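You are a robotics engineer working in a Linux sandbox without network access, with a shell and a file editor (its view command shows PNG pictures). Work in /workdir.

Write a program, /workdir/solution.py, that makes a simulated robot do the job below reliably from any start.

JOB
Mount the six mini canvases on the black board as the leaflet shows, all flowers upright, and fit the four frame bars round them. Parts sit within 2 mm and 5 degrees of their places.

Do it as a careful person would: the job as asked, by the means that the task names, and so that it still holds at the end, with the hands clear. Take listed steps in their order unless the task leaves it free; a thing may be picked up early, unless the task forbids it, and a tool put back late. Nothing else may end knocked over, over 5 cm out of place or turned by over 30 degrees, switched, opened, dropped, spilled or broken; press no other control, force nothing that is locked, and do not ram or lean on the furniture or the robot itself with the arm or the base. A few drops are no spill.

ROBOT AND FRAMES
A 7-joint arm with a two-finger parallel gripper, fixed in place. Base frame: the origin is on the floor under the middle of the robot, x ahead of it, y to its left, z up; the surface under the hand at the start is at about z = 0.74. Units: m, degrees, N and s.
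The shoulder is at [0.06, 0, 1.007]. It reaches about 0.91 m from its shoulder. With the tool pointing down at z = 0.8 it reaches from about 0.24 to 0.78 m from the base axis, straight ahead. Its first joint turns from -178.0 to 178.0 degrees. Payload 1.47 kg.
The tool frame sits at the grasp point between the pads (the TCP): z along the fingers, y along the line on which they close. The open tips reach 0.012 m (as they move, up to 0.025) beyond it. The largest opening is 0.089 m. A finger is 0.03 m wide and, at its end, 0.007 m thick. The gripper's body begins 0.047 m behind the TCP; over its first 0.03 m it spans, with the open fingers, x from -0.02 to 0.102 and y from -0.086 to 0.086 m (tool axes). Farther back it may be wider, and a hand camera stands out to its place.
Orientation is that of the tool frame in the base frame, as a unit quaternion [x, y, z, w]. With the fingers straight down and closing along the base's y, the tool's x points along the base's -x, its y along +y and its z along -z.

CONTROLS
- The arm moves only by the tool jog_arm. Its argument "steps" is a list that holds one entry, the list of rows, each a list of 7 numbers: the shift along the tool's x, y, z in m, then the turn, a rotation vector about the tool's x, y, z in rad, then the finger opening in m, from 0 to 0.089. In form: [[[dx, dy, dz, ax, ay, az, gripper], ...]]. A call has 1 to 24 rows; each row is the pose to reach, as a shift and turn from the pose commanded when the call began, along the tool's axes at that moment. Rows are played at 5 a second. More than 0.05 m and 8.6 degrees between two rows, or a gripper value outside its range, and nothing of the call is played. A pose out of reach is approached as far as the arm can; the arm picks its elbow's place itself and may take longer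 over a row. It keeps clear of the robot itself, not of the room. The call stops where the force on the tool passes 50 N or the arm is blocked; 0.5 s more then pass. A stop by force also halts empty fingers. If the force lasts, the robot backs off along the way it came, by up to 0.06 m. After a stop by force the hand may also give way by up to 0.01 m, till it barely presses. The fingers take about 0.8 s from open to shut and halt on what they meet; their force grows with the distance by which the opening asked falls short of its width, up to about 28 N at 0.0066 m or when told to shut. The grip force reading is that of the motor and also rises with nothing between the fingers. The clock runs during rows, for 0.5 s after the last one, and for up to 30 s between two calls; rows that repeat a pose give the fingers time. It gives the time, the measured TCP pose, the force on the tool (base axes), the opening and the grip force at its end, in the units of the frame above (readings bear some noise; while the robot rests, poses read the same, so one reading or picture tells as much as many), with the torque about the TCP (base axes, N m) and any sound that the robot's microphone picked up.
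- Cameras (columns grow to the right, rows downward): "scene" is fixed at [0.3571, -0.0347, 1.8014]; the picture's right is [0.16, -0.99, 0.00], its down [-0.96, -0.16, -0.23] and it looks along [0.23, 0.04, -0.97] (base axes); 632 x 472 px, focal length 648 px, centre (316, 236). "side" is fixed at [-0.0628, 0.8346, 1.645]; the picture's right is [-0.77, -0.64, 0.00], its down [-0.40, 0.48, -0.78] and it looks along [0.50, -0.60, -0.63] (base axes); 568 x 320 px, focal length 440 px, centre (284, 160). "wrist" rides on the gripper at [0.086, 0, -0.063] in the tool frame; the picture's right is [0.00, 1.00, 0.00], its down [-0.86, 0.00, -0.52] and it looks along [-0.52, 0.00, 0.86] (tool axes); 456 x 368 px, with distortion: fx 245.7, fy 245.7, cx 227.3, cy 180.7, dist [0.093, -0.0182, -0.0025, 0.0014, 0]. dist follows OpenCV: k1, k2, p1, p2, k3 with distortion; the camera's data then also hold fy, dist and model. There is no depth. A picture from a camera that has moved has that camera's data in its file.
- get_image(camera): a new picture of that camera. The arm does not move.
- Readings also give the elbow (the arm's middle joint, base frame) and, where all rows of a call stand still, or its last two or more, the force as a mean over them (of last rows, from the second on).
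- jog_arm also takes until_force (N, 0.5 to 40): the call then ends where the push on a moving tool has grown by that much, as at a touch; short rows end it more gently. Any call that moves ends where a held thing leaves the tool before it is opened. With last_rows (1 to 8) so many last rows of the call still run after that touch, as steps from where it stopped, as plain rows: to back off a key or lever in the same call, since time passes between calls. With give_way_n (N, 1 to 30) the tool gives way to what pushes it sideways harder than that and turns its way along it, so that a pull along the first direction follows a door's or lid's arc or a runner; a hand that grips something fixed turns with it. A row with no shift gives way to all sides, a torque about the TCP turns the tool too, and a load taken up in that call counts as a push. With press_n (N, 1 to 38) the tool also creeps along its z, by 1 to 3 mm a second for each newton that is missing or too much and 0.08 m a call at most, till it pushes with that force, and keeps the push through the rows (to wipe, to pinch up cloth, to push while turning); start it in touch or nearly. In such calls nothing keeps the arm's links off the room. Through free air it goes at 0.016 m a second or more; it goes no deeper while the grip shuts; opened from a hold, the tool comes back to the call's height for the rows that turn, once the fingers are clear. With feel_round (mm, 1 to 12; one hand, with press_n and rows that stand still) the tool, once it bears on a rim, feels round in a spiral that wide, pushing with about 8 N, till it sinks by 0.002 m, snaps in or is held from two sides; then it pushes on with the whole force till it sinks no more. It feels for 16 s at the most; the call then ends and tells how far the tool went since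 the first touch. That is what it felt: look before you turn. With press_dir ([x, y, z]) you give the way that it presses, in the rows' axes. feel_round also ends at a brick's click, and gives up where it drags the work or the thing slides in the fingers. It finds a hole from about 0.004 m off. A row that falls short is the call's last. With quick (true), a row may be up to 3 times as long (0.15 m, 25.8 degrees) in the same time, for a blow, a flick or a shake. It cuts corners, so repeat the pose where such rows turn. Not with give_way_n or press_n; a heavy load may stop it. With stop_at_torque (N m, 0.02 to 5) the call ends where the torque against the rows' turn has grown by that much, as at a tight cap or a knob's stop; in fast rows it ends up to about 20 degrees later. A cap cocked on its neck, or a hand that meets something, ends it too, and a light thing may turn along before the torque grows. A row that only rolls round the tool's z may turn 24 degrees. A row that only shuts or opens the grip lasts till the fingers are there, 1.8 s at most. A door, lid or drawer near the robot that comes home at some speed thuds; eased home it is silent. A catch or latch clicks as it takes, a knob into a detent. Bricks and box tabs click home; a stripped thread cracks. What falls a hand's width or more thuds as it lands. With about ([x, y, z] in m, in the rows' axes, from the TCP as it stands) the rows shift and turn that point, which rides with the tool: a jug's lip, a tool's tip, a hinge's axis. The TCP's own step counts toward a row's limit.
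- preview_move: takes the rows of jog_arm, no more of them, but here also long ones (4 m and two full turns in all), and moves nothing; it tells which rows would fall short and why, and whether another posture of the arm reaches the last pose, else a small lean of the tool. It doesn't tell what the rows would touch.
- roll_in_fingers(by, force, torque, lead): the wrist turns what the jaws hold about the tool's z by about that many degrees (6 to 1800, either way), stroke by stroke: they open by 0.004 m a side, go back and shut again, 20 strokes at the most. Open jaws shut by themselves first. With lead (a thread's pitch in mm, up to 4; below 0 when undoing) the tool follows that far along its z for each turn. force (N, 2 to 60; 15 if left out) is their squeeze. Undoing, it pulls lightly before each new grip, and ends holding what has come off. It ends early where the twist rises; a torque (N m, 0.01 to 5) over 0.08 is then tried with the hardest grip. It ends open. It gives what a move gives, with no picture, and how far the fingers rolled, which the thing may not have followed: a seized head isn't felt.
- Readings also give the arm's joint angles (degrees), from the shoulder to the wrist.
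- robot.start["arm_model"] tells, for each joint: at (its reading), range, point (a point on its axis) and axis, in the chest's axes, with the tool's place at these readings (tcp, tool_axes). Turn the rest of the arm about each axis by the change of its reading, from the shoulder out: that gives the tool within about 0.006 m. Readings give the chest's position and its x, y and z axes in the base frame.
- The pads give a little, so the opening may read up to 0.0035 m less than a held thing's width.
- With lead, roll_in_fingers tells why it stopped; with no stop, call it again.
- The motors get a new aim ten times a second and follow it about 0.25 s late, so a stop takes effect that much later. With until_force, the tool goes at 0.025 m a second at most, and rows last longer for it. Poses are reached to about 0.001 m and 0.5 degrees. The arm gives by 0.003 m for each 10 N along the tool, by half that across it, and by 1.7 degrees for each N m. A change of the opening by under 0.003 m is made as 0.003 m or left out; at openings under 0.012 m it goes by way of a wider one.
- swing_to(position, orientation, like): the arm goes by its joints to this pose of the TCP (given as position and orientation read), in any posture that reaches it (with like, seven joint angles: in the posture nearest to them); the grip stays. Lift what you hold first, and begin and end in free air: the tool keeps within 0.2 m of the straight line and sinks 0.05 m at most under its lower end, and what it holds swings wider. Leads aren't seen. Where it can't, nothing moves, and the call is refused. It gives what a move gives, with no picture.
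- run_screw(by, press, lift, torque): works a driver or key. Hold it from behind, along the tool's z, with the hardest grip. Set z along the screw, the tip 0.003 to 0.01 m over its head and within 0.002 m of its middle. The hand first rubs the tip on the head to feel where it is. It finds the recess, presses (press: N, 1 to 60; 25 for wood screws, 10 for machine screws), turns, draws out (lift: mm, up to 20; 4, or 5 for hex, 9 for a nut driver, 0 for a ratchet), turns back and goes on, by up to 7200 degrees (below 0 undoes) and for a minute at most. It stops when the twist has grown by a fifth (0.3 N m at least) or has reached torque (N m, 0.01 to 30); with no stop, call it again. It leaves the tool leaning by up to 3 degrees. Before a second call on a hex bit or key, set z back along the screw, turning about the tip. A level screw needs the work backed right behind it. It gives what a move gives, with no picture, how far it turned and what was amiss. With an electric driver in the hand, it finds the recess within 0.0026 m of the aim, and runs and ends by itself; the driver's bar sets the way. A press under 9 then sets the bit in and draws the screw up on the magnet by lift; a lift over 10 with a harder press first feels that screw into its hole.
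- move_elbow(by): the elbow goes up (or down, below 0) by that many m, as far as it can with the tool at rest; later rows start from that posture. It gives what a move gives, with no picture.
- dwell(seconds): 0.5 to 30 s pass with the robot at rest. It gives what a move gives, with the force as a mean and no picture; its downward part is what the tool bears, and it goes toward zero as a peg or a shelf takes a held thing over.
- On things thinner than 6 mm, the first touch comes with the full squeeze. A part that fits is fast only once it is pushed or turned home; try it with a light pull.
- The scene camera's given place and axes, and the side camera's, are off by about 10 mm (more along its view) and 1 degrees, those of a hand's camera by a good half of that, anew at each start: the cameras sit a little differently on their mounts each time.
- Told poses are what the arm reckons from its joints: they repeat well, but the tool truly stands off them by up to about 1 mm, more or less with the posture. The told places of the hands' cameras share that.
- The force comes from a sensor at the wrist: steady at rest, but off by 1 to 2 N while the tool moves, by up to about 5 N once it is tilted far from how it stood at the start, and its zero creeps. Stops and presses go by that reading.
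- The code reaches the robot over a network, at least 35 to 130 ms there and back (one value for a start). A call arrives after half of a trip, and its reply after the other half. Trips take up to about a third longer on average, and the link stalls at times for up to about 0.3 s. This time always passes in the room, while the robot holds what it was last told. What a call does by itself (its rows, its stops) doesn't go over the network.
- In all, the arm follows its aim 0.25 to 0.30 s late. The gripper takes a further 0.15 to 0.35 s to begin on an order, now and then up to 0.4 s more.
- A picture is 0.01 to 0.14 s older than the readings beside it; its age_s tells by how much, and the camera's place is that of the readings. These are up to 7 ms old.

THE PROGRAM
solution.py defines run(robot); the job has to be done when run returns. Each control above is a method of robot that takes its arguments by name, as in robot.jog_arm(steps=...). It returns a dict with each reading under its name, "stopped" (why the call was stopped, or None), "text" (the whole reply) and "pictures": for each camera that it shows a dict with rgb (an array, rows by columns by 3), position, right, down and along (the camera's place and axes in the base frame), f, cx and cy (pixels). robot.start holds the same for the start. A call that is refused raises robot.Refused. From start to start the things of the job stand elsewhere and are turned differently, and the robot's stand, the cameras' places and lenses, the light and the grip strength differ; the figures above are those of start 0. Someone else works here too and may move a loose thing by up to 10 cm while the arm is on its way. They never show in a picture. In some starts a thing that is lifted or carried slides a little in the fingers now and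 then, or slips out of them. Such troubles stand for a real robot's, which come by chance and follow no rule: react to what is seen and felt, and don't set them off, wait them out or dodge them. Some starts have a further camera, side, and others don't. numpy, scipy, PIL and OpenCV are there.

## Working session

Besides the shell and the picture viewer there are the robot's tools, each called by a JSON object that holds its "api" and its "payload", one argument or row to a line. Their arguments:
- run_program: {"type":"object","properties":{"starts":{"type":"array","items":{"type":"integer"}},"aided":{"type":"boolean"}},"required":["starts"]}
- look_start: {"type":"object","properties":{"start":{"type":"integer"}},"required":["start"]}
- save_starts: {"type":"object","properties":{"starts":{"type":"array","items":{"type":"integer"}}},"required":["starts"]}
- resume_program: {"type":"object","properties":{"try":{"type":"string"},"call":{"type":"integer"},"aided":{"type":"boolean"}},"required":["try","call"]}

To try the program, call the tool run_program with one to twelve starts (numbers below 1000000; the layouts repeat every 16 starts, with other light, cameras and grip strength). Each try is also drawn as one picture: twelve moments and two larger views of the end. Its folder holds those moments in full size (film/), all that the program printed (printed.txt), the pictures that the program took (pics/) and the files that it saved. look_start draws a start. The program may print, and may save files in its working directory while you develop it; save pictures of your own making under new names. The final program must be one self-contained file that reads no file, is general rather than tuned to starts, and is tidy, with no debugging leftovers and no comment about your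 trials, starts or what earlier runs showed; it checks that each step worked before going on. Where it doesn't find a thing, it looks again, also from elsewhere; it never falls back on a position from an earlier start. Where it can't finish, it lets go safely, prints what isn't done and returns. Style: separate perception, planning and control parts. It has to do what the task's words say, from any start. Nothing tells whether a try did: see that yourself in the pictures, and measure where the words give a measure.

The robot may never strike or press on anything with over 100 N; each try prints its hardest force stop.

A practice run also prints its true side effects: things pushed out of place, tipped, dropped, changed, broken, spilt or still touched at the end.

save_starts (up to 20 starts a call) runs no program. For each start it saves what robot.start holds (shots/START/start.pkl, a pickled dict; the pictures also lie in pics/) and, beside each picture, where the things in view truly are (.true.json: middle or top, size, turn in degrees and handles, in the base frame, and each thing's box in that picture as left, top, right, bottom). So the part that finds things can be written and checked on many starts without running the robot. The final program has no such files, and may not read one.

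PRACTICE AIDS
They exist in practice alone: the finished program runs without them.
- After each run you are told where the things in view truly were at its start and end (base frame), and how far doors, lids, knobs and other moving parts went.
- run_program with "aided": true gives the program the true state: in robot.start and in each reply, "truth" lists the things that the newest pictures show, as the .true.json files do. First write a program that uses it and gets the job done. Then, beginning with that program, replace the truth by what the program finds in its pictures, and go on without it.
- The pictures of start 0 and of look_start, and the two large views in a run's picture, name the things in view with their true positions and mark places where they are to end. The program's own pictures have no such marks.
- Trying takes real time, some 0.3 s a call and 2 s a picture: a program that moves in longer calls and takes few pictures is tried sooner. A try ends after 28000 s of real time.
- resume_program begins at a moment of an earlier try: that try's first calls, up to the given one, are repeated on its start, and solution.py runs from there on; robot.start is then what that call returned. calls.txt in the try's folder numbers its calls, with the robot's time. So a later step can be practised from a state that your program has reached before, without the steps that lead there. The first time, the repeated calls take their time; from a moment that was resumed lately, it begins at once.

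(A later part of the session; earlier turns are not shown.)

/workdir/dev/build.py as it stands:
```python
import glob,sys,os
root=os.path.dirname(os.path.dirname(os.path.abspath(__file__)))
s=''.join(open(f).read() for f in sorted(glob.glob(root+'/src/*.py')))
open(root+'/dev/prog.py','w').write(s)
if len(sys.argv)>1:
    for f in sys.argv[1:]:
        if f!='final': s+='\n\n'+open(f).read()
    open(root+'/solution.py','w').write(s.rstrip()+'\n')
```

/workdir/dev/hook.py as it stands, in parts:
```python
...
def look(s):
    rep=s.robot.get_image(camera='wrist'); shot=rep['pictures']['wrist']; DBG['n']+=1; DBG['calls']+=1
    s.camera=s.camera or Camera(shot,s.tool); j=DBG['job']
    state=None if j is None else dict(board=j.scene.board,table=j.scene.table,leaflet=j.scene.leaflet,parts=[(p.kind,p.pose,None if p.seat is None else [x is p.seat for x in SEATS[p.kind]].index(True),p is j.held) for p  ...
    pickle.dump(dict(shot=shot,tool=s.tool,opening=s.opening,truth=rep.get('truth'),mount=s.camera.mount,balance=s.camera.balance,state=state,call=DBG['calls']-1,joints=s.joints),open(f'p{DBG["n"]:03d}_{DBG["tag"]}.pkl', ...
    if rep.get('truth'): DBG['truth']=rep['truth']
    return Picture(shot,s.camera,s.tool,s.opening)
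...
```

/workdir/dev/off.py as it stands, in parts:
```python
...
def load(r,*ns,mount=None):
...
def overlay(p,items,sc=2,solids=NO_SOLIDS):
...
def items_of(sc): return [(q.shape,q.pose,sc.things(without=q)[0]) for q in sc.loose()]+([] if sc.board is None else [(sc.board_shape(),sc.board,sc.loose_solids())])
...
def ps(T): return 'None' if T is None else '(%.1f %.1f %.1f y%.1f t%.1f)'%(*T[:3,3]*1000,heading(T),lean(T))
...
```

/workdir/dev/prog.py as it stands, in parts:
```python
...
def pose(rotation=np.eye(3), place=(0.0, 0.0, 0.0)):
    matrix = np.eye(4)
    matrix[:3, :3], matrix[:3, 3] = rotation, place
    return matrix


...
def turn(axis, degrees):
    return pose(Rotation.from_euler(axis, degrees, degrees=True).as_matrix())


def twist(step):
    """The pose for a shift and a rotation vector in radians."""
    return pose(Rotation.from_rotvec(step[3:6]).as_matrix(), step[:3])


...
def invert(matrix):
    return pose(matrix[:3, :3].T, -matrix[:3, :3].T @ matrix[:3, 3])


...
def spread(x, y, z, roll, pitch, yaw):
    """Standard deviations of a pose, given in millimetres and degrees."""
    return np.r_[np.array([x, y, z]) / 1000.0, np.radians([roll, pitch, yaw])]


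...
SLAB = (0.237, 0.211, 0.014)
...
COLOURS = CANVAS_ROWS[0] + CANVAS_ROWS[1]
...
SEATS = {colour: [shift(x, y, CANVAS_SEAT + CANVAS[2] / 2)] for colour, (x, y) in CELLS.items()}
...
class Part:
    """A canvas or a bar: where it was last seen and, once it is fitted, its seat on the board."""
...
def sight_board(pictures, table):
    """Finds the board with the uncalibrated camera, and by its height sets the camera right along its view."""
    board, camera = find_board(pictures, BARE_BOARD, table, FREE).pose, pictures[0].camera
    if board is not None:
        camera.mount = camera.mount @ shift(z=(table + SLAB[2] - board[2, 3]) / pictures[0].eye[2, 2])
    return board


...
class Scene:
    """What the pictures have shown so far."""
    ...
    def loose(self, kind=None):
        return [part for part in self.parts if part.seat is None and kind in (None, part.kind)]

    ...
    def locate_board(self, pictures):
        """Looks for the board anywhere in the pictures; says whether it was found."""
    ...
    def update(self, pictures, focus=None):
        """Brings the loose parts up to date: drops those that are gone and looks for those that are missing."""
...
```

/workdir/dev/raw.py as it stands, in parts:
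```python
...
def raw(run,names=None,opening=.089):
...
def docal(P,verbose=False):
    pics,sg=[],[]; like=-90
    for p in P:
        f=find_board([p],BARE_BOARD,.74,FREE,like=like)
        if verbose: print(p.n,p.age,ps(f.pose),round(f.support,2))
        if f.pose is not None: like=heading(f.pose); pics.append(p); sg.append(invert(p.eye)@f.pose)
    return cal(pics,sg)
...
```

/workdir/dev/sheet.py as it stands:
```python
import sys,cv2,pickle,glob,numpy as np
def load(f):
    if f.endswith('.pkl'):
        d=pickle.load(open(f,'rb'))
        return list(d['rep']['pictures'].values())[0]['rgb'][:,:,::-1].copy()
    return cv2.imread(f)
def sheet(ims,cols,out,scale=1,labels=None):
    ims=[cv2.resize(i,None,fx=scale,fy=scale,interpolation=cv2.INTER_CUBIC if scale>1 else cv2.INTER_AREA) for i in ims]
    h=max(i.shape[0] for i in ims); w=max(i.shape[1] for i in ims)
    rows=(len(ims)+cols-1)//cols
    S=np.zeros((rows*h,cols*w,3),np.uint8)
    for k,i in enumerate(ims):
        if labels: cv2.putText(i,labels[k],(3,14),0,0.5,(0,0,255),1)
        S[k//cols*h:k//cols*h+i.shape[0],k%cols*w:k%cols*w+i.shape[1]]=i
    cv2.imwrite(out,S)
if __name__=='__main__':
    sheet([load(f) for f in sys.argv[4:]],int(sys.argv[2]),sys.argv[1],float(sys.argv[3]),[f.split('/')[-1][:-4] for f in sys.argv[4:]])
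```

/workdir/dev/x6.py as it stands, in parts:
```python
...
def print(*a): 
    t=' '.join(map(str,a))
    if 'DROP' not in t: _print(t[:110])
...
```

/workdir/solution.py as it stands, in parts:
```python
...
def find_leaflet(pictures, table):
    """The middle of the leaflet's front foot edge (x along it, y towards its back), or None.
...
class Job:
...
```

```bash
cd /workdir; cat src/20_perception.py; cat dev/raw.py dev/hook.py dev/mkresume.py; ls runs | tail -30
```

```text
# ======================================================================================
# Perception: pictures and edge fitting
# ======================================================================================

NO_SOLIDS = np.zeros((0, Prism.MOST_FACES, 4))
Pieces = collections.namedtuple('Pieces', 'points pixels normals weights paints is_rim')
Fit = collections.namedtuple('Fit', 'pose score support')


def to_hsv(rgb):
    return cv2.cvtColor(np.ascontiguousarray(np.maximum(rgb, 0), np.float32), cv2.COLOR_RGB2HSV)


def likeness(hsv, paint):
    """How well colours pass as a paint, from 0 to 1."""
    hue, tolerance, fails, passes = np.moveaxis(np.asarray(paint, np.float32), -1, 0)
    return np.exp(-(wrap(hsv[..., 0] - hue) / tolerance) ** 4) * ramp(hsv[..., 1], fails, passes)


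def contrast_features(rgb):
    """Channels in which changes of colour count more than changes of shade."""
    red, green, blue = np.moveaxis(np.log(np.maximum(rgb, 0) + 0.07), -1, 0)
    return np.stack([red - green, 0.7 * (blue - green), 0.2 * (red + green + blue)], -1)


def sample(image, pixels):
    grid = pixels.reshape(len(pixels), -1, 2).astype(np.float32)
    values = cv2.remap(image, grid[..., 0], grid[..., 1], cv2.INTER_LINEAR, borderMode=cv2.BORDER_REPLICATE)
    return values.reshape(pixels.shape[:-1] + image.shape[2:])


class Camera:
    """The wrist camera: its lens, its colour balance and its place on the tool."""

    def __init__(self, shot, tool):
        self.focal = np.array([shot['f'], shot.get('fy', shot['f'])])
        self.centre = np.array([shot['cx'], shot['cy']])
        self.distortion = np.array(shot.get('dist', np.zeros(5)), float)
        self.size = np.array(shot['rgb'].shape[1::-1])
        axes = Rotation.from_matrix(np.column_stack([shot['right'], shot['down'], shot['along']])).as_matrix()
        self.mount = invert(tool) @ pose(axes, shot['position'])
        self.mount_doubt = 0.010
        rgb = shot['rgb'].astype(np.float32) / 255
        hue, saturation, value = np.moveaxis(to_hsv(rgb), -1, 0)
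        table = (hue > 15) & (hue < 70) & (saturation > 0.12) & (saturation < 0.5) & (value > 0.3)
        self.balance = TABLE_COLOUR / np.median(rgb[table], 0) if table.mean() > 0.05 else np.ones(3)

    def project(self, points):
        depth = np.maximum(points[..., 2], 1e-3)
        x, y = np.clip(points[..., 0] / depth, -1.4, 1.4), np.clip(points[..., 1] / depth, -1.4, 1.4)
        k1, k2, p1, p2, k3 = self.distortion
        r2 = x * x + y * y
        radial = 1 + r2 * (k1 + r2 * (k2 + r2 * k3))
        return np.stack([x * radial + 2 * p1 * x * y + p2 * (r2 + 2 * x * x),
                         y * radial + p1 * (r2 + 2 * y * y) + 2 * p2 * x * y], -1) * self.focal + self.centre

    def covers(self, pixels, border):
        return ((pixels >= border) & (pixels <= self.size - 1 - border)).all(-1)


class Picture:
    """A wrist picture, with the tool's pose and opening at the time."""

    def __init__(self, shot, camera, tool, opening):
        self.camera, self.tool, self.opening = camera, tool, opening
        self.rgb = (shot['rgb'] * camera.balance / 255).astype(np.float32)
        self.hsv = to_hsv(cv2.GaussianBlur(self.rgb, (0, 0), 0.7))
        self.fingers = np.array([prism.planes for prism in finger_prisms(opening)])
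        smooth = cv2.GaussianBlur(contrast_features(self.rgb), (0, 0), 0.9)
        dy, dx = np.gradient(smooth, axis=(0, 1))
        self.gradients = np.stack([(dx * dx).sum(2), (dx * dy).sum(2), (dy * dy).sum(2)], -1)

    @property
    def eye(self):
        return self.tool @ self.camera.mount

    def pixels(self, points):
        return self.camera.project(carry(invert(self.eye), points))

    def sees(self, points, solids=NO_SOLIDS, border=3):
        """Which points are in the picture and behind neither a finger nor one of the solids."""
        to_eye = invert(self.eye)
        local = carry(to_eye, points)
        seen = self.camera.covers(self.camera.project(local), border) & (local[:, 2] > 0.02)
        fingers = carry_planes(invert(self.camera.mount), self.fingers)
        seen[seen] = ~shadowed(local[seen], fingers, self.camera.mount_doubt)
        if len(solids):
            seen[seen] = ~shadowed(local[seen], carry_planes(to_eye, solids), 0.001)
        return seen

    def pieces(self, shape, place, solids, border=4):
        """The pieces of a shape's edges that this picture should show."""
        to_eye = invert(self.eye) @ place
        eye = invert(to_eye)[:3, 3]
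        above = shape.faces[..., :3] @ eye - shape.faces[..., 3]
        facing = (above > 0).sum(1)
        weights = np.where(facing == 2, shape.weights[:, 1], shape.weights[:, 0]) * (facing > 0)
        middles = shape.points.mean(1)
        face_pixels = above * shape.spans * self.camera.focal[0] / ((middles - eye) ** 2).sum(1)[:, None]
        weights = weights * np.where(((face_pixels > 0.6) & (face_pixels < 2.5)).any(1), 0.3, 1.0)
        keep = np.nonzero(weights > 0)[0]
        for end in (0, -1):
            keep = keep[self.sees(carry(place, shape.points[keep, end]), solids, border)]
        if len(shape.planes) > 1:
            keep = keep[~shadowed(carry(to_eye, middles[keep]), carry_planes(to_eye, shape.planes), -0.0003)]
        pixels = self.camera.project(carry(to_eye, shape.points[keep]))
        run = pixels[:, -1] - pixels[:, 0]
        length = np.linalg.norm(run, axis=1) + 1e-9
        normals = run[:, ::-1] * [1, -1] / length[:, None]
        inward = self.camera.project(carry(to_eye, middles[keep] - 1e-4 * shape.faces[keep, :, :3].sum(1)))
        outward = ((inward - self.camera.project(carry(to_eye, middles[keep]))) * normals).sum(1) < 0
        return Pieces(middles[keep], pixels, np.where(outward[:, None], normals, -normals),
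                      weights[keep] * np.minimum(length / 6, 1), shape.paints[keep], facing[keep] == 1)

    def edge_offsets(self, pieces, reach):
        """How many pixels along its normal each piece's edge lies, and how clear that edge is."""
        step, side = 0.5, 5
        offsets = np.arange(-round(reach / step) - side, round(reach / step) + side + 1) * step
        rows = np.arange(len(pieces.points))
        lines = pieces.pixels[:, :, None] + pieces.normals[:, None, None] * offsets[:, None]
        profile = sample(self.rgb, lines).mean(1)
        slope = np.linalg.norm(gaussian_filter1d(contrast_features(profile), 1.7, 1, 1, mode='nearest'), axis=2) / step
        like = gaussian_filter1d(likeness(to_hsv(profile), pieces.paints[:, None]), 1.5, 1, mode='nearest')
        inside, outside = np.roll(like, 4, 1), np.roll(like, -4, 1)
        rim = np.where(pieces.is_rim[:, None], 1 - 0.5 * outside, 0.4 + 0.4 * outside)
        clarity = slope * (0.3 + 0.7 * inside) * rim
        peaks = (slope >= np.roll(slope, 1, 1)) & (slope >= np.roll(slope, -1, 1)) & (np.abs(offsets) <= reach)
        best = np.argmax(np.sqrt(clarity) * peaks * np.exp(-0.5 * (offsets / reach) ** 2), 1)
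        found = peaks[rows, best]
        best = np.clip(best, side, len(offsets) - 1 - side)
        jump = profile[rows, best + 4] - profile[rows, best - 4]
        rise = gaussian_filter1d((profile * jump[:, None]).sum(2), 1.3, 1, 1, mode='nearest')
        top = best + np.argmax(rise[rows[:, None], best[:, None] + np.arange(-2, 3)], 1) - 2
        before, at, after = (rise[rows, top + k] for k in (-1, 0, 1))
        fine = np.clip((before - after) / np.minimum(2 * (before - 2 * at + after), -1e-12), -0.5, 0.5)
        return offsets[top] + fine * step, clarity[rows, best] * found

    def edge_evidence(self, pieces, places):
        """For many poses at once: how much of an edge there is under the pieces."""
        to_eye = invert(self.eye) @ places
        local = np.einsum('pij,nj->pni', to_eye[:, :3, :3], pieces.points) + to_eye[:, None, :3, 3]
        xx, xy, yy = np.moveaxis(sample(self.gradients, self.camera.project(local)), -1, 0)
        nx, ny = pieces.normals.T
        across = np.maximum(xx * nx * nx + 2 * xy * nx * ny + yy * ny * ny, 0)
        edge = np.maximum(np.sqrt(across) - 1.5 * np.sqrt(np.maximum(xx + yy - across, 0)), 0)
        return (edge / (edge + 0.04) - 0.3) @ pieces.weights


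def match_edges(picture, shape, place, solids, reach):
    """Pairs a shape's pieces with edges; gives the pieces, the lines they belong on, and the trust in each."""
    pieces = picture.pieces(shape, place, solids)
    if not len(pieces.points):
        return pieces, np.zeros(0), np.zeros(0)
    offsets, clarity = picture.edge_offsets(pieces, reach)
    lines = (pieces.pixels.mean(1) * pieces.normals).sum(1) + offsets
    return pieces, lines, ramp(clarity, 0.010, 0.035)


def edge_errors(camera, to_eye, match):
    pieces, lines, _ = match
    return (camera.project(carry(to_eye, pieces.points)) * pieces.normals).sum(1) - lines


def robust_solve(errors, weights, guess, sigma, scale):
    """Minimises weighted pixel errors, discounting those beyond the scale, with a prior about zero."""
    for _ in range(3):
        now = errors(guess)
        slopes = np.array([errors(guess + 1e-6 * unit) - now for unit in np.eye(len(guess))]).T / 1e-6
        trust = weights / (1 + (now / scale) ** 2) / (1.5 * scale) ** 2
        normal = slopes.T @ (slopes * trust[:, None]) + np.diag(sigma ** -2.0)
        guess = guess - np.linalg.solve(normal, slopes.T @ (trust * now) + guess / sigma ** 2)
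    return guess


def rate(shape, place, pictures, solids=NO_SOLIDS):
    """Scores a pose by the edges that bear it out against those that are missing."""
    borne, total = 0.0, 1e-9
    for picture in pictures:
        match = match_edges(picture, shape, place, solids, 2.0)
        errors = edge_errors(picture.camera, invert(picture.eye) @ place, match)
        borne += (match[0].weights * match[2] * ramp(np.abs(errors), 1.8, 0.7)).sum()
        total += match[0].weights.sum()
    return Fit(place, 2 * borne - total, borne / total if total > 4 else 0.0)


def fit(shape, start, pictures, sigma, solids=NO_SOLIDS, reaches=(5, 3, 2, 1.5), prior=None):
    """Moves a shape from its start until its edges lie on those in the pictures."""
    prior = start if prior is None else prior
    step = untwist(invert(prior) @ start)
    views = [invert(picture.eye) @ prior for picture in pictures]
    for reach in reaches if pictures else ():
        matches = [match_edges(picture, shape, prior @ twist(step), solids, reach) for picture in pictures]
        weights = np.concatenate([match[0].weights * match[2] for match in matches])

        def errors(guess):
            moved = twist(guess)
            return np.concatenate([edge_errors(picture.camera, view @ moved, match)
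                                   for picture, view, match in zip(pictures, views, matches)])

        step = robust_solve(errors, weights, step, sigma, reach / 3)
    return rate(shape, prior @ twist(step), pictures, solids)


def sweep(shape, start, steps, pictures, solids=NO_SOLIDS, only=None):
    """Tries many small moves of a shape; gives the poses and their evidence, the best first."""
    moves = np.tile(np.eye(4), (len(steps), 1, 1))
    moves[:, :3, :3], moves[:, :3, 3] = Rotation.from_rotvec(steps[:, 3:]).as_matrix(), steps[:, :3]
    places = start @ moves
    evidence = np.zeros(len(places))
    for picture in pictures:
        pieces = picture.pieces(shape, start, solids)
        if only is not None:
            pieces = Pieces(*(values[only(pieces.points)] for values in pieces))
        if len(pieces.points):
            evidence += picture.edge_evidence(pieces, places)
    order = np.argsort(-evidence)
    return places[order], evidence[order]


def steps_of(x=(0,), y=(0,), z=(0,), roll=(0,), pitch=(0,), yaw=(0,)):
    """Every combination of these shifts in millimetres and turns in degrees."""
    return np.array(list(itertools.product(x, y, z, roll, pitch, yaw)), float) * spread(1, 1, 1, 1, 1, 1)


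def distinct(places, count, distance=0.003, angle=3.0):
    """The first few poses that differ from each other."""
    chosen = []
    for place in places[:200]:
        if not any(is_near(place, other, distance, angle) for other in chosen):
            chosen.append(place)
            if len(chosen) == count:
                break
    return chosen


def track(shape, start, pictures, sigma, solids, steps):
    """Fits a shape from where it was, and from the best of the steps round that place if it may have moved."""
    fits = [fit(shape, start, pictures, sigma, solids)]
    if fits[0].support < 0.9:
        starts = distinct(sweep(shape, start, steps, pictures, solids)[0], 3)
        fits += [fit(shape, place, pictures, sigma, solids) for place in starts]
    return best_of(fits)


def best_of(fits):
    return max(fits, key=lambda found: found.score, default=Fit(None, -np.inf, 0.0))


def calibrate(pictures, sightings):
    """Finds the camera's true mount from pictures of the board; gives the board's pose.

    A sighting is the board's pose in one picture's camera frame.
    """
    camera = pictures[0].camera
    told = camera.mount
    board = level(pictures[-1].eye @ sightings[-1])
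    sigma = np.r_[spread(8, 8, 8, 1, 1, 1), spread(30, 30, 15, 0.2, 0.2, 5),
                  np.tile(spread(0.2, 0.2, 0.2, 0.06, 0.06, 0.06), len(pictures))]

    def views(guess):
        mount, place = told @ twist(guess[:6]), board @ twist(guess[6:12])
        return [invert(picture.tool @ twist(slack) @ mount) @ place
                for picture, slack in zip(pictures, guess[12:].reshape(-1, 6))]

    guess = np.zeros(len(sigma))
    matches = [match_edges(picture, BARE_BOARD, picture.eye @ sighting, NO_SOLIDS, 1.5)
               for picture, sighting in zip(pictures, sightings)]
    weights = np.concatenate([match[0].weights * match[2] for match in matches])

    def errors(values):
        return np.concatenate([edge_errors(camera, view, match) for view, match in zip(views(values), matches)])

    for scale in (10.0, 2.0, 0.5):
        guess = robust_solve(errors, weights, guess, sigma, scale)
    slack = np.abs(guess[12:].reshape(-1, 6)[:, :3]).max()
    misfit = np.average(np.minimum(np.abs(errors(guess)), 2), weights=weights + 1e-9)
    return told @ twist(guess[:6]), board @ twist(guess[6:12]), slack < 0.0012 and misfit < 0.6


from off import *
import json
from PIL import Image
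_d=pickle.load(open(sorted(glob.glob('/workdir/runs/024_start5/p001*.pkl'))[0],'rb')); TOLD=Camera(_d['shot'],_d['tool']).mount
def raw(run,names=None,opening=.089):
    fs=sorted(glob.glob(f'/workdir/runs/{run}/pics/*_wrist.png'),key=lambda f:int(f.split('/')[-1].split('_')[0]))[1:]
    cam=None; out=[]
    for k,f in enumerate(fs):
        if names is not None and k not in names and k>0: continue
        sh=json.load(open(f[:-3]+'json')); sh['rgb']=np.array(Image.open(f).convert('RGB'))
        eye=pose(Rotation.from_matrix(np.column_stack([sh['right'],sh['down'],sh['along']])).as_matrix(),sh['position']); tool=eye@invert(TOLD)
        cam=cam or Camera(sh,tool)
        p=Picture(sh,cam,tool,opening); p.n=f.split('/')[-1][:4]; p.age=sh.get('age_s')
        if names is None or k in names: out.append(p)
    return out
def cal(pictures,sightings):
    camera = pictures[0].camera; told = camera.mount
    board = level(pictures[-1].eye @ sightings[-1])
    sigma = np.r_[spread(8, 8, 8, 1, 1, 1), spread(30, 30, 15, 0.2, 0.2, 5), np.tile(spread(0.2, 0.2, 0.2, 0.06, 0.06, 0.06), len(pictures))]
    def views(guess):
        mount, place = told @ twist(guess[:6]), board @ twist(guess[6:12])
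        return [invert(picture.tool @ twist(slack) @ mount) @ place for picture, slack in zip(pictures, guess[12:].reshape(-1, 6))]
    guess = np.zeros(len(sigma))
    matches = [match_edges(picture, BARE_BOARD, picture.eye @ sighting, NO_SOLIDS, 1.5) for picture, sighting in zip(pictures, sightings)]
    weights = np.concatenate([match[0].weights * match[2] for match in matches])
    def errors(values): return np.concatenate([edge_errors(camera, view, match) for view, match in zip(views(values), matches)])
    for scale in (10.0, 2.0, 0.5): guess = robust_solve(errors, weights, guess, sigma, scale)
    S=guess[12:].reshape(-1,6)/spread(1,1,1,1,1,1)
    mis=np.average(np.minimum(np.abs(errors(guess)), 2), weights=weights + 1e-9)
    return guess[:6]/spread(1,1,1,1,1,1),board@twist(guess[6:12]),S,mis
def docal(P,verbose=False):
    pics,sg=[],[]; like=-90
    for p in P:
        f=find_board([p],BARE_BOARD,.74,FREE,like=like)
        if verbose: print(p.n,p.age,ps(f.pose),round(f.support,2))
        if f.pose is not None: like=heading(f.pose); pics.append(p); sg.append(invert(p.eye)@f.pose)
    return cal(pics,sg)
if __name__=='__main__':
    m,b,S,mis=docal(raw('027_start101',range(1,7)),True); print(m,ps(b),mis); print(S)
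    for s in (100,102,103,104,105,106,107):
        m,b,S,mis=docal(raw(f'027_start{s}',range(1,7))); print(s,m,ps(b),'slack %.2f mis %.2f'%(np.abs(S[:,:3]).max(),mis))
# ---- dev hooks
import pickle,time,traceback
np.set_printoptions(precision=2,suppress=True,linewidth=200)
DBG=dict(n=0,truth={},tag='',calls=0,job=None)
def _log(*a): open('log.txt','a').write(' '.join(str(x) for x in a)+'\n')
_read=Arm.read
def read(s,rep):
    _read(s,rep); s.last=rep; s.force=np.array(rep['force']); DBG['calls']+=1
    if rep.get('stopped'): _log('   stop',DBG['calls']-1,rep['stopped'][:90],s.tool[:3,3]*1000,s.force)
Arm.read=read
def look(s):
    rep=s.robot.get_image(camera='wrist'); shot=rep['pictures']['wrist']; DBG['n']+=1; DBG['calls']+=1
    s.camera=s.camera or Camera(shot,s.tool); j=DBG['job']
    state=None if j is None else dict(board=j.scene.board,table=j.scene.table,leaflet=j.scene.leaflet,parts=[(p.kind,p.pose,None if p.seat is None else [x is p.seat for x in SEATS[p.kind]].index(True),p is j.held) for p in j.scene.parts],in_tool=j.in_tool)
    pickle.dump(dict(shot=shot,tool=s.tool,opening=s.opening,truth=rep.get('truth'),mount=s.camera.mount,balance=s.camera.balance,state=state,call=DBG['calls']-1,joints=s.joints),open(f'p{DBG["n"]:03d}_{DBG["tag"]}.pkl','wb'))
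    if rep.get('truth'): DBG['truth']=rep['truth']
    return Picture(shot,s.camera,s.tool,s.opening)
Arm.look=look
def terr(T,name,sym=360):
    c=[t for t in DBG['truth'] if t['name'].startswith(name) and 'yaw' in t and 'board' not in t['name'][-5:] or t['name']=='backing board'==name]
    c=[t for t in c if 'yaw' in t and 'towel' not in t['name']]
    if not c: return ''
    t=min(c,key=lambda t:np.linalg.norm(T[:3,3]-t['centre']))
    return np.r_[(T[:3,3]-t['centre'])*1000,(heading(T)-t['yaw']+sym/2)%sym-sym/2,lean(T)-t['tilt']].round(1)
def ps(T): return 'None' if T is None else '(%.1f %.1f %.1f y%.1f t%.1f)'%(*T[:3,3]*1000,heading(T),lean(T))
def wrapm(cls,name,after=None,tag=True):
    f=getattr(cls,name)
    def g(s,*a,**k):
        old=DBG['tag']; t0=time.process_time()
        if tag: DBG['tag']=name; _log(name,'call',DBG['calls']-1,'pic',DBG['n']+1,*[x.kind if isinstance(x,Part) else x for x in a if isinstance(x,(str,Part,float))])
        try: r=f(s,*a,**k)
        except Trouble as e:
            if tag: _log('  TROUBLE',name,e)
            raise
        finally: DBG['tag']=old
        if after: after(s,r,*a,**k)
        return r
    setattr(cls,name,g)
def sp(p): return f'{p.kind}{ps(p.pose)} s{p.support:.2f} {terr(p.pose,p.kind)}'
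_init=Job.__init__
def init(s,robot): _init(s,robot); DBG['job']=s
Job.__init__=init
wrapm(Job,'calibrate',lambda s,r,*a:_log('  ->',r,ps(s.scene.board),terr(s.scene.board,'backing board',180) if r else '',s.arm.camera.mount[:3,3]*1000,'leaflet',ps(s.scene.leaflet)))
wrapm(Job,'survey',lambda s,r,*a:_log('  ->',ps(s.scene.board),'leaflet',ps(s.scene.leaflet),*['\n    '+sp(p) for p in s.scene.loose()]))
wrapm(Job,'inspect',lambda s,r,*a:_log('  ->',sp(r[0])))
wrapm(Job,'pick',lambda s,r,p,g,*a:_log('  ->',sp(p),'open %.1f w %.1f pitch %.0f cost %.1f'%(g.opening*1e3,s.arm.opening*1e3,180-lean(s.arm.tool),g.cost),'j',s.arm.joints.round()))
for n in ('examine','insert','find_board_again','check_board','free_hand','set_down','align'): wrapm(Job,n)
for n in ('pull_board','look_for_holes','park','topple','push'):
    if hasattr(Job,n): wrapm(Job,n)
_rel=Job.release
def rel(s,*a):
    if DBG['tag']=='insert':
        s.note_load(); d=min((untwist(invert(s.scene.board@x)@s.held.pose) for x in SEATS[s.held.kind]),key=lambda d:np.linalg.norm(d[:3])); _log('   at release',d[:3]*1e3,'F',s.arm.force)
    _rel(s,*a)
Job.release=rel
_sw=Arm.swing
def sw(s,*a): _log('swing from',s.joints.round()); _sw(s,*a)
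Arm.swing=sw
_fh=find_held
def find_held(part,pic):
    r=_fh(part,pic); d=untwist(invert(part.pose)@r.pose); _log('   held sup %.2f'%r.support,d[:3]*1e3,np.degrees(d[3:]),terr(r.pose,part.kind)); return r
_tr=track
def track(shape,start,pictures,sigma,solids,steps):
    r=_tr(shape,start,pictures,sigma,solids,steps)
    if sigma is ON_TABLE: d=untwist(invert(DBG['job'].scene.board)@r.pose); _log('   board sup %.2f'%r.support,d[:3]*1e3,np.degrees(d[3:]))
    return r
_ih=is_home
def is_home(p,place):
    r=_ih(p,place); d=untwist(invert(place)@p.pose); DBG['home']=(d[:3]*1e3).round(1),np.degrees(d[3:]).round(1),terr(p.pose,p.kind); return r
def aft(s,r,p,*a): _log('   confirm',p.kind,r,*DBG.pop('home',()))
wrapm(Scene,'confirm',aft,False)
_hd=hole_darkness
def hole_darkness(b,P,s):
    r=_hd(b,P,s)
    if DBG['tag']=='look_for_holes': _log('   holes',[x and round(float(x),2) for x in r],terr(b.pose,b.kind))
    return r
_run=run
def run(robot):
    t0=time.process_time()
    try: _run(robot)
    except Exception: _log(traceback.format_exc()); raise
    print('pics',DBG['n'],'cpu %.0f'%(time.process_time()-t0))
# mkresume.py RUN PIC -> xr.py (restores the job's state at that picture); prints the call to resume at
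import sys,pickle,glob,base64
d=pickle.load(open(glob.glob(f'/workdir/runs/{sys.argv[1]}/p{int(sys.argv[2]):03d}_*.pkl')[0],'rb'))
blob=base64.b64encode(pickle.dumps({k:d[k] for k in('mount','balance','state')})).decode()
open('xr.py','w').write(f'''
import base64
def prepare(s):
    d=pickle.loads(base64.b64decode("{blob}")); st=d['state']; sc=s.scene
    s.arm.look(); c=s.arm.camera; c.mount,c.balance,c.mount_doubt=d['mount'],d['balance'],.003
    sc.board,sc.table,sc.leaflet=st['board'],st['table'],st['leaflet']
    for kind,T,seat,held in st['parts']:
        q=Part(kind,T); q.seat=None if seat is None else SEATS[kind][seat]; sc.parts.append(q)
    s.survey=lambda *a: delattr(s,'survey')
Job.prepare=prepare
''')
print('call',d['call'])
026_start7
027_start100
027_start101
027_start102
027_start103
027_start104
027_start105
027_start106
027_start107
032_start101
032_start202
032_start207
032_start221
032_start223
032_start225
032_start232
032_start236
032_start244
032_start265
033_start12
033_start3
034_start3
035_start300
035_start301
035_start302
035_start303
035_start304
035_start305
035_start306
035_start307
```

```bash
cd /workdir; cat dev/off.py; ls runs/035_start301; cat runs/035_start301/printed.txt | uniq -c; wc -l runs/035_start301/calls.txt; ls runs/035_start301/pics | wc -l; grep -n get_image runs/035_start301/calls.txt | sed -n 75,125p | cut -c1-100
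```

```text
from prog import *
import pickle,glob,time,sys
from sheet import sheet
np.set_printoptions(precision=2,suppress=True,linewidth=170)
def rundir(r): return f'/workdir/runs/{r}'
def load(r,*ns,mount=None):
    out=[]; cam=None; R=rundir(r); fs=sorted(glob.glob(R+'/p*.pkl'))
    last=pickle.load(open(fs[-1],'rb'))
    for n in ns:
        d=pickle.load(open(glob.glob(f'{R}/p{n:03d}_*.pkl')[0],'rb'))
        if cam is None:
            cam=Camera(d['shot'],d['tool']); cam.mount=last['mount'] if mount is None else d['mount']; cam.balance=d['balance']; cam.mount_doubt=.003
        p=Picture(d['shot'],cam,d['tool'],d['opening']); p.truth=d['truth']; p.d=d; p.n=n; out.append(p)
    return out
def scene_of(p):
    st=p.d['state']; sc=Scene(); sc.board,sc.table,sc.leaflet=st['board'],st['table'],st['leaflet']; sc.held=None
    for kind,T,seat,held in st['parts']:
        q=Part(kind,T); q.seat=None if seat is None else SEATS[kind][seat]; sc.parts.append(q)
        if held: sc.held=q; q.pose=p.tool@st['in_tool']
    return sc
def overlay(p,items,sc=2,solids=NO_SOLIDS):
    im=cv2.resize(np.clip(p.rgb[:,:,::-1]*255,0,255).astype(np.uint8),None,fx=sc,fy=sc,interpolation=cv2.INTER_CUBIC)
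    for it in items:
        shape,T=it[:2]; so=it[2] if len(it)>2 else solids
        m=match_edges(p,shape,T,so,2.0); e=edge_errors(p.camera,invert(p.eye)@T,m)
        for px,t,er in zip(m[0].pixels,m[2],e):
            ok=t*ramp(abs(er),1.8,.7)>.5
            cv2.polylines(im,[((px+.5)*sc*16-8).astype(np.int32)],False,(0,255,0) if ok else (0,0,255),1,cv2.LINE_AA,4)
    cv2.putText(im,str(p.n),(3,14),0,.5,(0,0,255),1)
    return im
def items_of(sc): return [(q.shape,q.pose,sc.things(without=q)[0]) for q in sc.loose()]+([] if sc.board is None else [(sc.board_shape(),sc.board,sc.loose_solids())])
def terr(T,name,truth,sym=360):
    c=[t for t in truth or [] if t['name'].startswith(name) and 'yaw' in t and 'towel' not in t['name']]
    if not c: return None
    t=min(c,key=lambda t:np.linalg.norm(T[:3,3]-t['centre']))
    return np.r_[(T[:3,3]-t['centre'])*1000,(heading(T)-t['yaw']+sym/2)%sym-sym/2,lean(T)-t['tilt']].round(1)
def ps(T): return 'None' if T is None else '(%.1f %.1f %.1f y%.1f t%.1f)'%(*T[:3,3]*1000,heading(T),lean(T))
if __name__=='__main__':
    # off.py RUN cols scale o|n pics...
    r,cols,scale,ov=sys.argv[1],int(sys.argv[2]),float(sys.argv[3]),sys.argv[4]
    P=load(r,*map(int,sys.argv[5:]))
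    sheet([overlay(p,items_of(scene_of(p)) if ov=='o' else [],scale) for p in P],cols,'/workdir/view/a.png')
calls.txt
film
film.png
pics
printed.txt
solution.py
      1 Trying again: a move ended early (stopped in row 6: the held thing left the tool).
     23 Trying again: the short frame bar cannot be taken as it lies.
      1 Stopped: the attempts are used up. Not done: short frame bar, short frame bar.
885 runs/035_start301/calls.txt
660
318:318 462.2 s get_image
320:320 464.3 s get_image
322:322 478.6 s get_image
324:324 480.7 s get_image
326:326 514.1 s get_image
328:328 516.0 s get_image
330:330 517.9 s get_image
332:332 519.8 s get_image
334:334 521.7 s get_image
336:336 523.6 s get_image
338:338 525.5 s get_image
342:342 531.6 s get_image
344:344 533.7 s get_image
346:346 544.7 s get_image
348:348 546.8 s get_image
350:350 580.3 s get_image
352:352 582.2 s get_image
354:354 584.1 s get_image
356:356 586.0 s get_image
358:358 587.9 s get_image
360:360 589.8 s get_image
362:362 591.6 s get_image
366:366 597.6 s get_image
368:368 599.7 s get_image
370:370 612.0 s get_image
372:372 614.1 s get_image
374:374 647.6 s get_image
376:376 649.5 s get_image
378:378 651.4 s get_image
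380:380 653.3 s get_image
382:382 655.2 s get_image
384:384 657.1 s get_image
386:386 659.0 s get_image
390:390 664.9 s get_image
395:395 672.4 s get_image
397:397 683.1 s get_image
399:399 685.1 s get_image
401:401 718.6 s get_image
403:403 720.5 s get_image
405:405 722.4 s get_image
407:407 724.3 s get_image
409:409 726.2 s get_image
411:411 728.1 s get_image
413:413 730.0 s get_image
417:417 735.9 s get_image
419:419 738.0 s get_image
421:421 752.2 s get_image
423:423 754.3 s get_image
425:425 787.8 s get_image
427:427 789.7 s get_image
429:429 791.5 s get_image
```

```bash
cd /workdir; sed -n 270,330p runs/035_start301/calls.txt | cut -c1-160 | awk '{printf "%s | ", $0} END{print ""}'; ls runs/035_start301/pics | grep wrist | grep png | sed -n 1,100p | tr '\n' ' '; cd dev; python3 build.py; cat > t301.py <<'E'
from raw import *
fs=sorted(glob.glob('/workdir/runs/035_start301/pics/*_wrist.png'),key=lambda f:int(f.split('/')[-1].split('_')[0]))[1:]
names=[f.split('/')[-1].split('_')[0] for f in fs]
print(len(names),list(enumerate(names))[60:100])
E
python3 t301.py
```

```text
270 399.6 s jog_arm | 271 399.6 s get_image | 272 400.6 s jog_arm | 273 401.6 s jog_arm | 274 402.7 s jog_arm | 275 403.6 s jog_arm | 276 404.6 s jog_arm | 277 407.1 s jog_arm | 278 408.0 s jog_arm | 279 409.5 s jog_arm | 280 410.5 s jog_arm | 281 415.9 s jog_arm | 282 417.1 s jog_arm | 283 417.1 s get_image | 284 418.6 s jog_arm | 285 418.7 s get_image | 286 419.8 s jog_arm | 287 420.8 s jog_arm | 288 421.8 s jog_arm | 289 422.8 s jog_arm | 290 423.8 s jog_arm | 291 426.0 s jog_arm | 292 427.8 s jog_arm | 293 429.1 s jog_arm | 294 430.5 s jog_arm | 295 432.1 s jog_arm | 296 432.1 s get_image | 297 437.6 s jog_arm | 298 437.6 s get_image | 299 439.6 s jog_arm | 300 439.7 s get_image | 301 442.7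 s jog_arm | 302 442.8 s get_image | 303 443.8 s jog_arm | 304 444.8 s jog_arm | 305 445.8 s jog_arm | 306 446.8 s jog_arm | 307 447.8 s jog_arm | 308 450.2 s jog_arm | 309 451.2 s jog_arm | 310 452.2 s jog_arm | 311 453.1 s jog_arm | 312 454.5 s jog_arm | 313 455.7 s jog_arm | 314 457.3 s jog_arm | 315 458.4 s jog_arm | 316 459.1 s jog_arm | 317 462.1 s jog_arm | 318 462.2 s get_image | 319 464.2 s jog_arm | 320 464.3 s get_image | 321 478.5 s jog_arm | 322 478.6 s get_image | 323 480.6 s jog_arm | 324 480.7 s get_image | 325 514.1 s jog_arm | 326 514.1 s get_image | 327 516.0 s jog_arm | 328 516.0 s get_image | 329 517.9 s jog_arm | 330 517.9 s get_image | 
000_wrist.png 002_wrist.png 005_wrist.png 011_wrist.png 018_wrist.png 020_wrist.png 023_wrist.png 025_wrist.png 028_wrist.png 030_wrist.png 032_wrist.png 035_wrist.png 037_wrist.png 039_wrist.png 042_wrist.png 045_wrist.png 047_wrist.png 050_wrist.png 061_wrist.png 064_wrist.png 066_wrist.png 079_wrist.png 081_wrist.png 083_wrist.png 086_wrist.png 098_wrist.png 101_wrist.png 113_wrist.png 115_wrist.png 118_wrist.png 120_wrist.png 132_wrist.png 134_wrist.png 136_wrist.png 148_wrist.png 150_wrist.png 153_wrist.png 155_wrist.png 171_wrist.png 174_wrist.png 176_wrist.png 188_wrist.png 190_wrist.png 192_wrist.png 195_wrist.png 197_wrist.png 199_wrist.png 210_wrist.png 212_wrist.png 224_wrist.png 226_wrist.png 229_wrist.png 231_wrist.png 243_wrist.png 245_wrist.png 256_wrist.png 259_wrist.png 261_wrist.png 263_wrist.png 265_wrist.png 267_wrist.png 269_wrist.png 271_wrist.png 285_wrist.png 287_wrist.png 299_wrist.png 301_wrist.png 303_wrist.png 306_wrist.png 318_wrist.png 320_wrist.png 332_wrist.png 334_wrist.png 336_wrist.png 338_wrist.png 355_wrist.png 357_wrist.png 360_wrist.png 362_wrist.png 365_wrist.png 367_wrist.png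 369_wrist.png 371_wrist.png 373_wrist.png 375_wrist.png 377_wrist.png 381_wrist.png 383_wrist.png 386_wrist.png 388_wrist.png 391_wrist.png 393_wrist.png 395_wrist.png 397_wrist.png 399_wrist.png 401_wrist.png 403_wrist.png 407_wrist.png 409_wrist.png 412_wrist.png 327 [(60, '269'), (61, '271'), (62, '285'), (63, '287'), (64, '299'), (65, '301'), (66, '303'), (67, '306'), (68, '318'), (69, '320'), (70, '332'), (71, '334'), (72, '336'), (73, '338'), (74, '355'), (75, '357'), (76, '360'), (77, '362'), (78, '365'), (79, '367'), (80, '369'), (81, '371'), (82, '373'), (83, '375'), (84, '377'), (85, '381'), (86, '383'), (87, '386'), (88, '388'), (89, '391'), (90, '393'), (91, '395'), (92, '397'), (93, '399'), (94, '401'), (95, '403'), (96, '407'), (97, '409'), (98, '412'), (99, '414')]
```

```bash
cd /workdir/dev; cat > t301.py <<'E'
from raw import *
P=raw('035_start301',range(1,7))
# emulate
P0=raw('035_start301',[0])
b=sight_board(P0,.74); cam=P[0].camera; cam.mount=P0[0].camera.mount.copy()
m,b,S,mis=docal(P); print(m,ps(b),mis)
mount=cam.mount@twist(m*spread(1,1,1,1,1,1))
Q=raw('035_start301',list(range(72,96)))
Q[0].camera.mount=mount; Q[0].camera.mount_doubt=.003
sc=Scene(); sc.board=b@turn('z',180*(b[0,1]<0)); sc.table=b[2,3]-SLAB[2]
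for k in COLOURS+('long',):
    for s in SEATS[k]:
        q=Part(k,sc.board@s); q.seat=s; sc.parts.append(q)
print(ps(sc.board), sc.locate_board(Q[6:13]), ps(sc.board))
sc.update(Q[6:13]); print([(q.kind,ps(q.pose),round(q.support,2)) for q in sc.loose()])
f=min(sc.loose(),key=lambda q:q.pose[2,3])
sc.update(Q[4:6],f); print([(q.kind,ps(q.pose),round(q.support,2)) for q in sc.loose()])
f=min(sc.loose(),key=lambda q:q.pose[2,3])
T=invert(sc.board)@f.pose; print(T[:3,:3],T[:3,3]*1000)
pickle.dump(dict(board=sc.board,table=sc.table,parts=[(p.kind,p.pose,None if p.seat is None else [x is p.seat for x in SEATS[p.kind]].index(True),False) for p in sc.parts],leaflet=None,in_tool=None,mount=mount),open('s301.pkl','wb'))
sheet([overlay(p,items_of(sc),1.5) for p in Q[2:6]],2,'/workdir/view/a.png')
E
python3 t301.py
```

```text
[-2.96  3.21 -0.99 -0.15 -0.52  0.05] (623.8 12.4 754.0 y-85.8 t0.1) 0.23563504409486208
(623.8 12.4 754.0 y-85.8 t0.1) True (623.6 12.3 754.4 y-86.2 t0.1)
[('short', '(629.4 -116.2 756.6 y3.4 t86.2)', np.float64(0.64))]
[('short', '(630.0 -116.6 762.3 y-176.7 t89.3)', np.float64(0.91))]
[[-0.01  0.01  1.  ]
 [-1.    0.   -0.01]
 [-0.   -1.    0.01]] [129.05  -2.15   7.66]
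```

View /workdir/view/a.png

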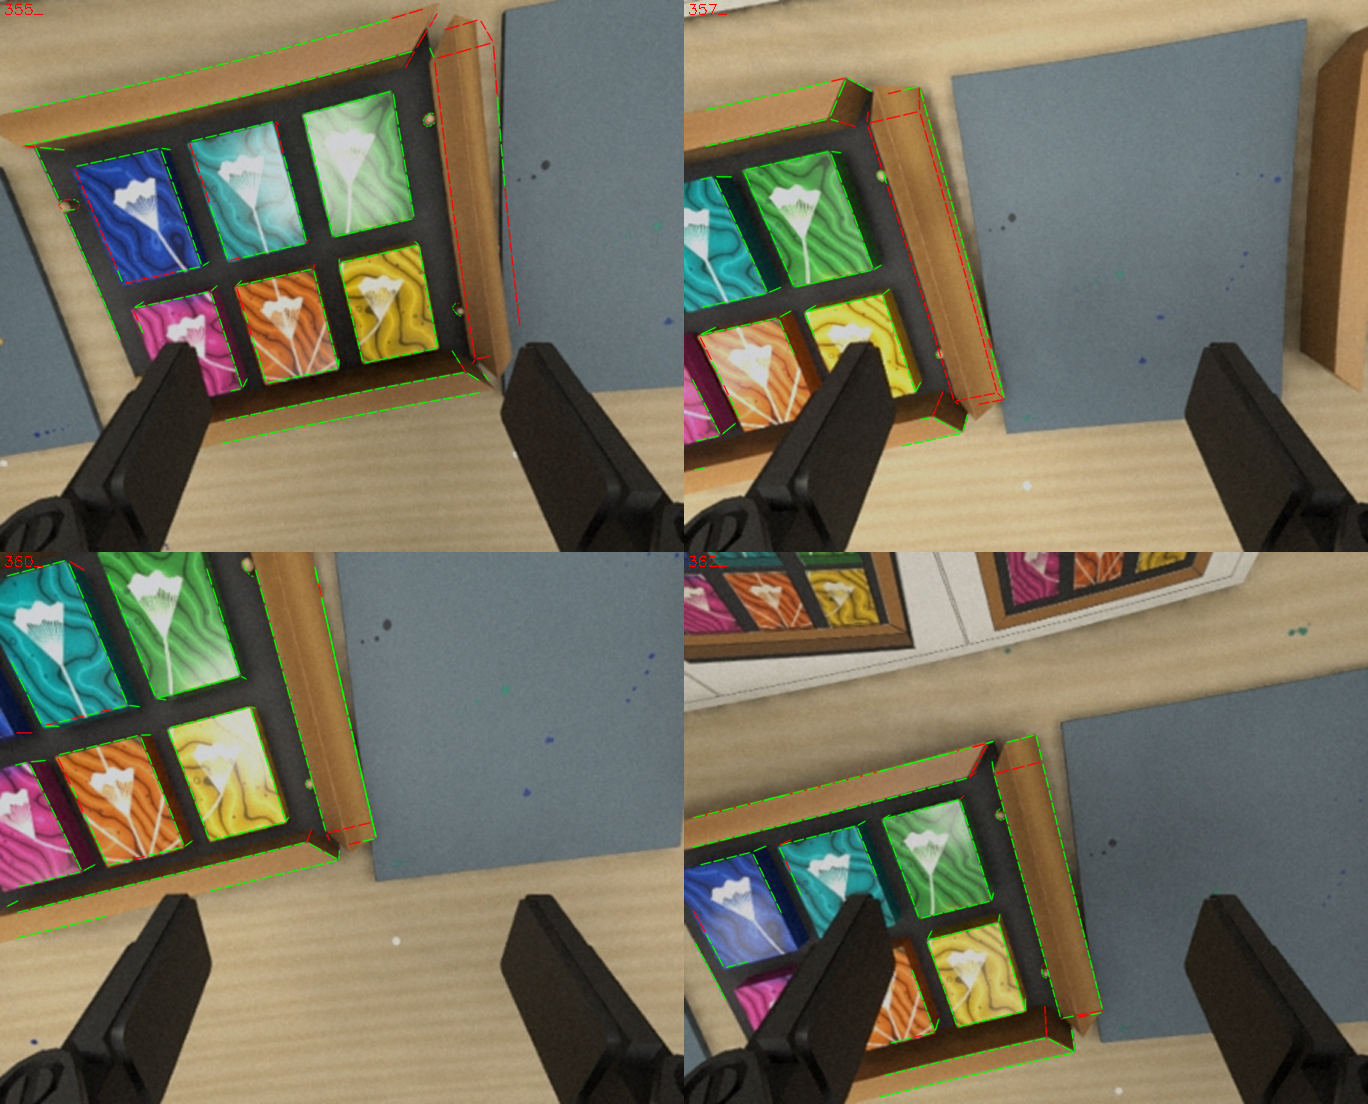

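```bash
cd /workdir/dev; cat > mk301.py <<'E'
from raw import *
import base64
st=pickle.load(open('s301.pkl','rb'))
Q=raw('035_start301',[0]+list(range(7,14))); Q[0].camera.mount=st['mount']
st['leaflet']=find_leaflet(Q[1:],st['table']); print(ps(st['leaflet']))
st['parts']=[p for p in st['parts'] if p[2] is not None]
d=dict(mount=st['mount'],balance=Q[0].camera.balance,state=st)
blob=base64.b64encode(pickle.dumps(d)).decode()
open('xr.py','w').write(f'''
import base64
def prepare(s):
    d=pickle.loads(base64.b64decode("{blob}")); st=d['state']; sc=s.scene
    s.arm.look(); c=s.arm.camera; c.mount,c.balance,c.mount_doubt=d['mount'],d['balance'],.003
    sc.board,sc.table,sc.leaflet=st['board'],st['table'],st['leaflet']
    for kind,T,seat,held in st['parts']:
        q=Part(kind,T); q.seat=None if seat is None else SEATS[kind][seat]; sc.parts.append(q)
Job.prepare=prepare
_c=Job.complete
Job.complete=lambda s,k: _c(s,k) if len(k)>6 else None
''')
E
python3 mk301.py; cp xr.py xr301.py; echo 'MOST_ATTEMPTS=3' > xa.py; cat build.py; python3 build.py hook.py xr301.py xa.py; tail -3 ../solution.py
```

```text
(794.0 -44.3 740.0 y-88.0 t0.0)
import glob,sys,os
root=os.path.dirname(os.path.dirname(os.path.abspath(__file__)))
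s=''.join(open(f).read() for f in sorted(glob.glob(root+'/src/*.py')))
open(root+'/dev/prog.py','w').write(s)
if len(sys.argv)>1:
    for f in sys.argv[1:]:
        if f!='final': s+='\n\n'+open(f).read()
    open(root+'/solution.py','w').write(s.rstrip()+'\n')


MOST_ATTEMPTS=3
```

{"api": "resume_program", "payload": {
  "try": "035_start301",
  "call": 316,
  "aided": true
}}

```text
start 301: the program ran to its end; ended at 766 s after 120 calls; force stops 0; side effects: none; picture: runs/036_start301/film.png
truly, at the start (base frame, m): backing board middle [0.624, 0.013, 0.753], turned -86.0 degrees; blue mini canvas middle [0.655, 0.29, 0.753], turned -90.0 degrees; teal mini canvas middle [0.626, 0.213, 0.753], turned -92.0 degrees; green mini canvas middle [0.655, 0.37, 0.753], turned -92.0 degrees; yellow mini canvas middle [0.556, 0.312, 0.753], turned -9.0 degrees; orange mini canvas middle [0.464, 0.371, 0.747], turned -16.0 degrees; pink mini canvas middle [0.712, 0.204, 0.752], turned -172.0 degrees; long frame bar middle [0.615, -0.162, 0.761], turned 177.0 degrees; short frame bar middle [0.612, -0.212, 0.761], turned 177.0 degrees; long frame bar middle [0.61, -0.262, 0.761], turned -3.0 degrees; short frame bar middle [0.615, -0.359, 0.755], turned 178.0 degrees; frame bar board middle [0.611, -0.237, 0.743], turned -93.0 degrees
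truly, at the end (base frame, m): backing board middle [0.624, 0.013, 0.753], turned -86.0 degrees; blue mini canvas middle [0.662, 0.082, 0.765], turned -86.0 degrees; teal mini canvas middle [0.666, 0.016, 0.765], turned -85.0 degrees; green mini canvas middle [0.671, -0.05, 0.765], turned -86.0 degrees; yellow mini canvas middle [0.585, -0.056, 0.765], turned -86.0 degrees; orange mini canvas middle [0.58, 0.01, 0.765], turned -86.0 degrees; pink mini canvas middle [0.577, 0.076, 0.765], turned -86.0 degrees; long frame bar middle [0.526, 0.006, 0.769], turned 94.0 degrees; short frame bar middle [0.63, -0.116, 0.757], turned -177.0 degrees; long frame bar middle [0.722, 0.02, 0.769], turned -86.0 degrees; short frame bar middle [0.616, 0.124, 0.769], turned 4.0 degrees; mini canvas board middle [0.605, 0.29, 0.743], turned -90.0 degrees; yellow towel middle [0.585, 0.536, 0.762], its own corners [[0.529, 0.581, 0.741], [0.491, 0.496, 0.768], [0.517, 0.469, 0.741], [0.724, 0.474, 0.743]], 28% lying open
Trying again: the short frame bar cannot be taken as it lies.
Trying again: the short frame bar cannot be taken as it lies.
Trying again: the short frame bar cannot be taken as it lies.
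Stopped: the attempts are used up. Not done: short frame bar.
pics 47 cpu 181
```

```bash
cd /workdir; cat runs/036_start301/log.txt | cut -c1-200 | head -70
```

```text
survey call 1 pic 2
   board sup 0.84 [-0.88  1.7  -0.79] [-0.01  0.08  0.23]
  -> (625.2 13.3 753.6 y-85.9 t0.0) leaflet (794.0 -44.3 740.0 y-88.0 t0.0) 
    short(617.4 -359.1 754.0 y178.3 t0.1) s0.92 [ 2.4 -0.1 -1.   0.3  0.1] 
    short(632.4 -115.7 755.3 y3.6 t87.1) s0.62 [   2.4    0.3   -1.7 -179.4   48.1]
inspect call 15 pic 9 short
examine call 15 pic 9 short
  -> short(616.7 -358.8 753.7 y178.4 t0.3) s0.99 [ 1.7  0.2 -1.3  0.4  0.3]
pick call 19 pic 11 short
  -> short(616.6 -358.9 753.6 y178.4 t0.2) s0.99 [ 1.6  0.1 -1.4  0.4  0.2] open 31.6 w 16.0 pitch 0 cost 0.0 j [-29.  45.  -7.  80.   6.  56. 144.]
insert call 30 pic 12
align call 30 pic 12 0.04
   held sup 0.97 [ 2.38 -0.37  0.83] [0.01 0.21 0.28] [ 0.5 -0.4 -1.1 -0.4  0.5]
   board sup 0.93 [-0.24 -0.3   0.52] [0.03 0.08 0.13]
align call 33 pic 13 0.014
   held sup 0.96 [0.07 0.05 0.92] [0.01 0.23 0.04] [1.3 0.4 0.3 0.2 0.1]
   board sup 0.89 [-0.1   0.23  0.15] [ 0.   -0.03 -0.02]
   stop 41 stopped in row 8: the force on the tool changed by as much as was asked; the commanded pos [634.5 125.4 793.9] [ 0.8 -0.6 -0.5]
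   at release [ 0.59 -0.05  0.06] F [0.1 0.3 2.1]
   board sup 0.92 [ 0.26  0.34 -0.51] [ 0.11 -0.13  0.09]
   confirm short True [0.2 0.3 1.5] [ 0.  0. -0.] [1.4 0.4 1.1 0.2 0.1]
inspect call 46 pic 15 short
examine call 46 pic 15 short
  -> short(631.7 -115.7 756.1 y-176.6 t40.0) s0.83 [ 1.7  0.3 -0.9  0.4  1. ]
push call 68 pic 26 short
  TROUBLE push the short frame bar cannot be taken as it lies
free_hand call 68 pic 26
inspect call 70 pic 26 short
examine call 70 pic 26 short
  -> short(631.6 -115.8 756.3 y-176.6 t40.0) s0.83 [ 1.6  0.2 -0.7  0.4  1. ]
push call 92 pic 37 short
  TROUBLE push the short frame bar cannot be taken as it lies
free_hand call 92 pic 37
inspect call 94 pic 37 short
examine call 94 pic 37 short
  -> short(631.6 -115.9 756.0 y-176.6 t40.1) s0.82 [ 1.6  0.1 -1.   0.4  1.1]
push call 116 pic 48 short
  TROUBLE push the short frame bar cannot be taken as it lies
free_hand call 116 pic 48
free_hand call 118 pic 48
```

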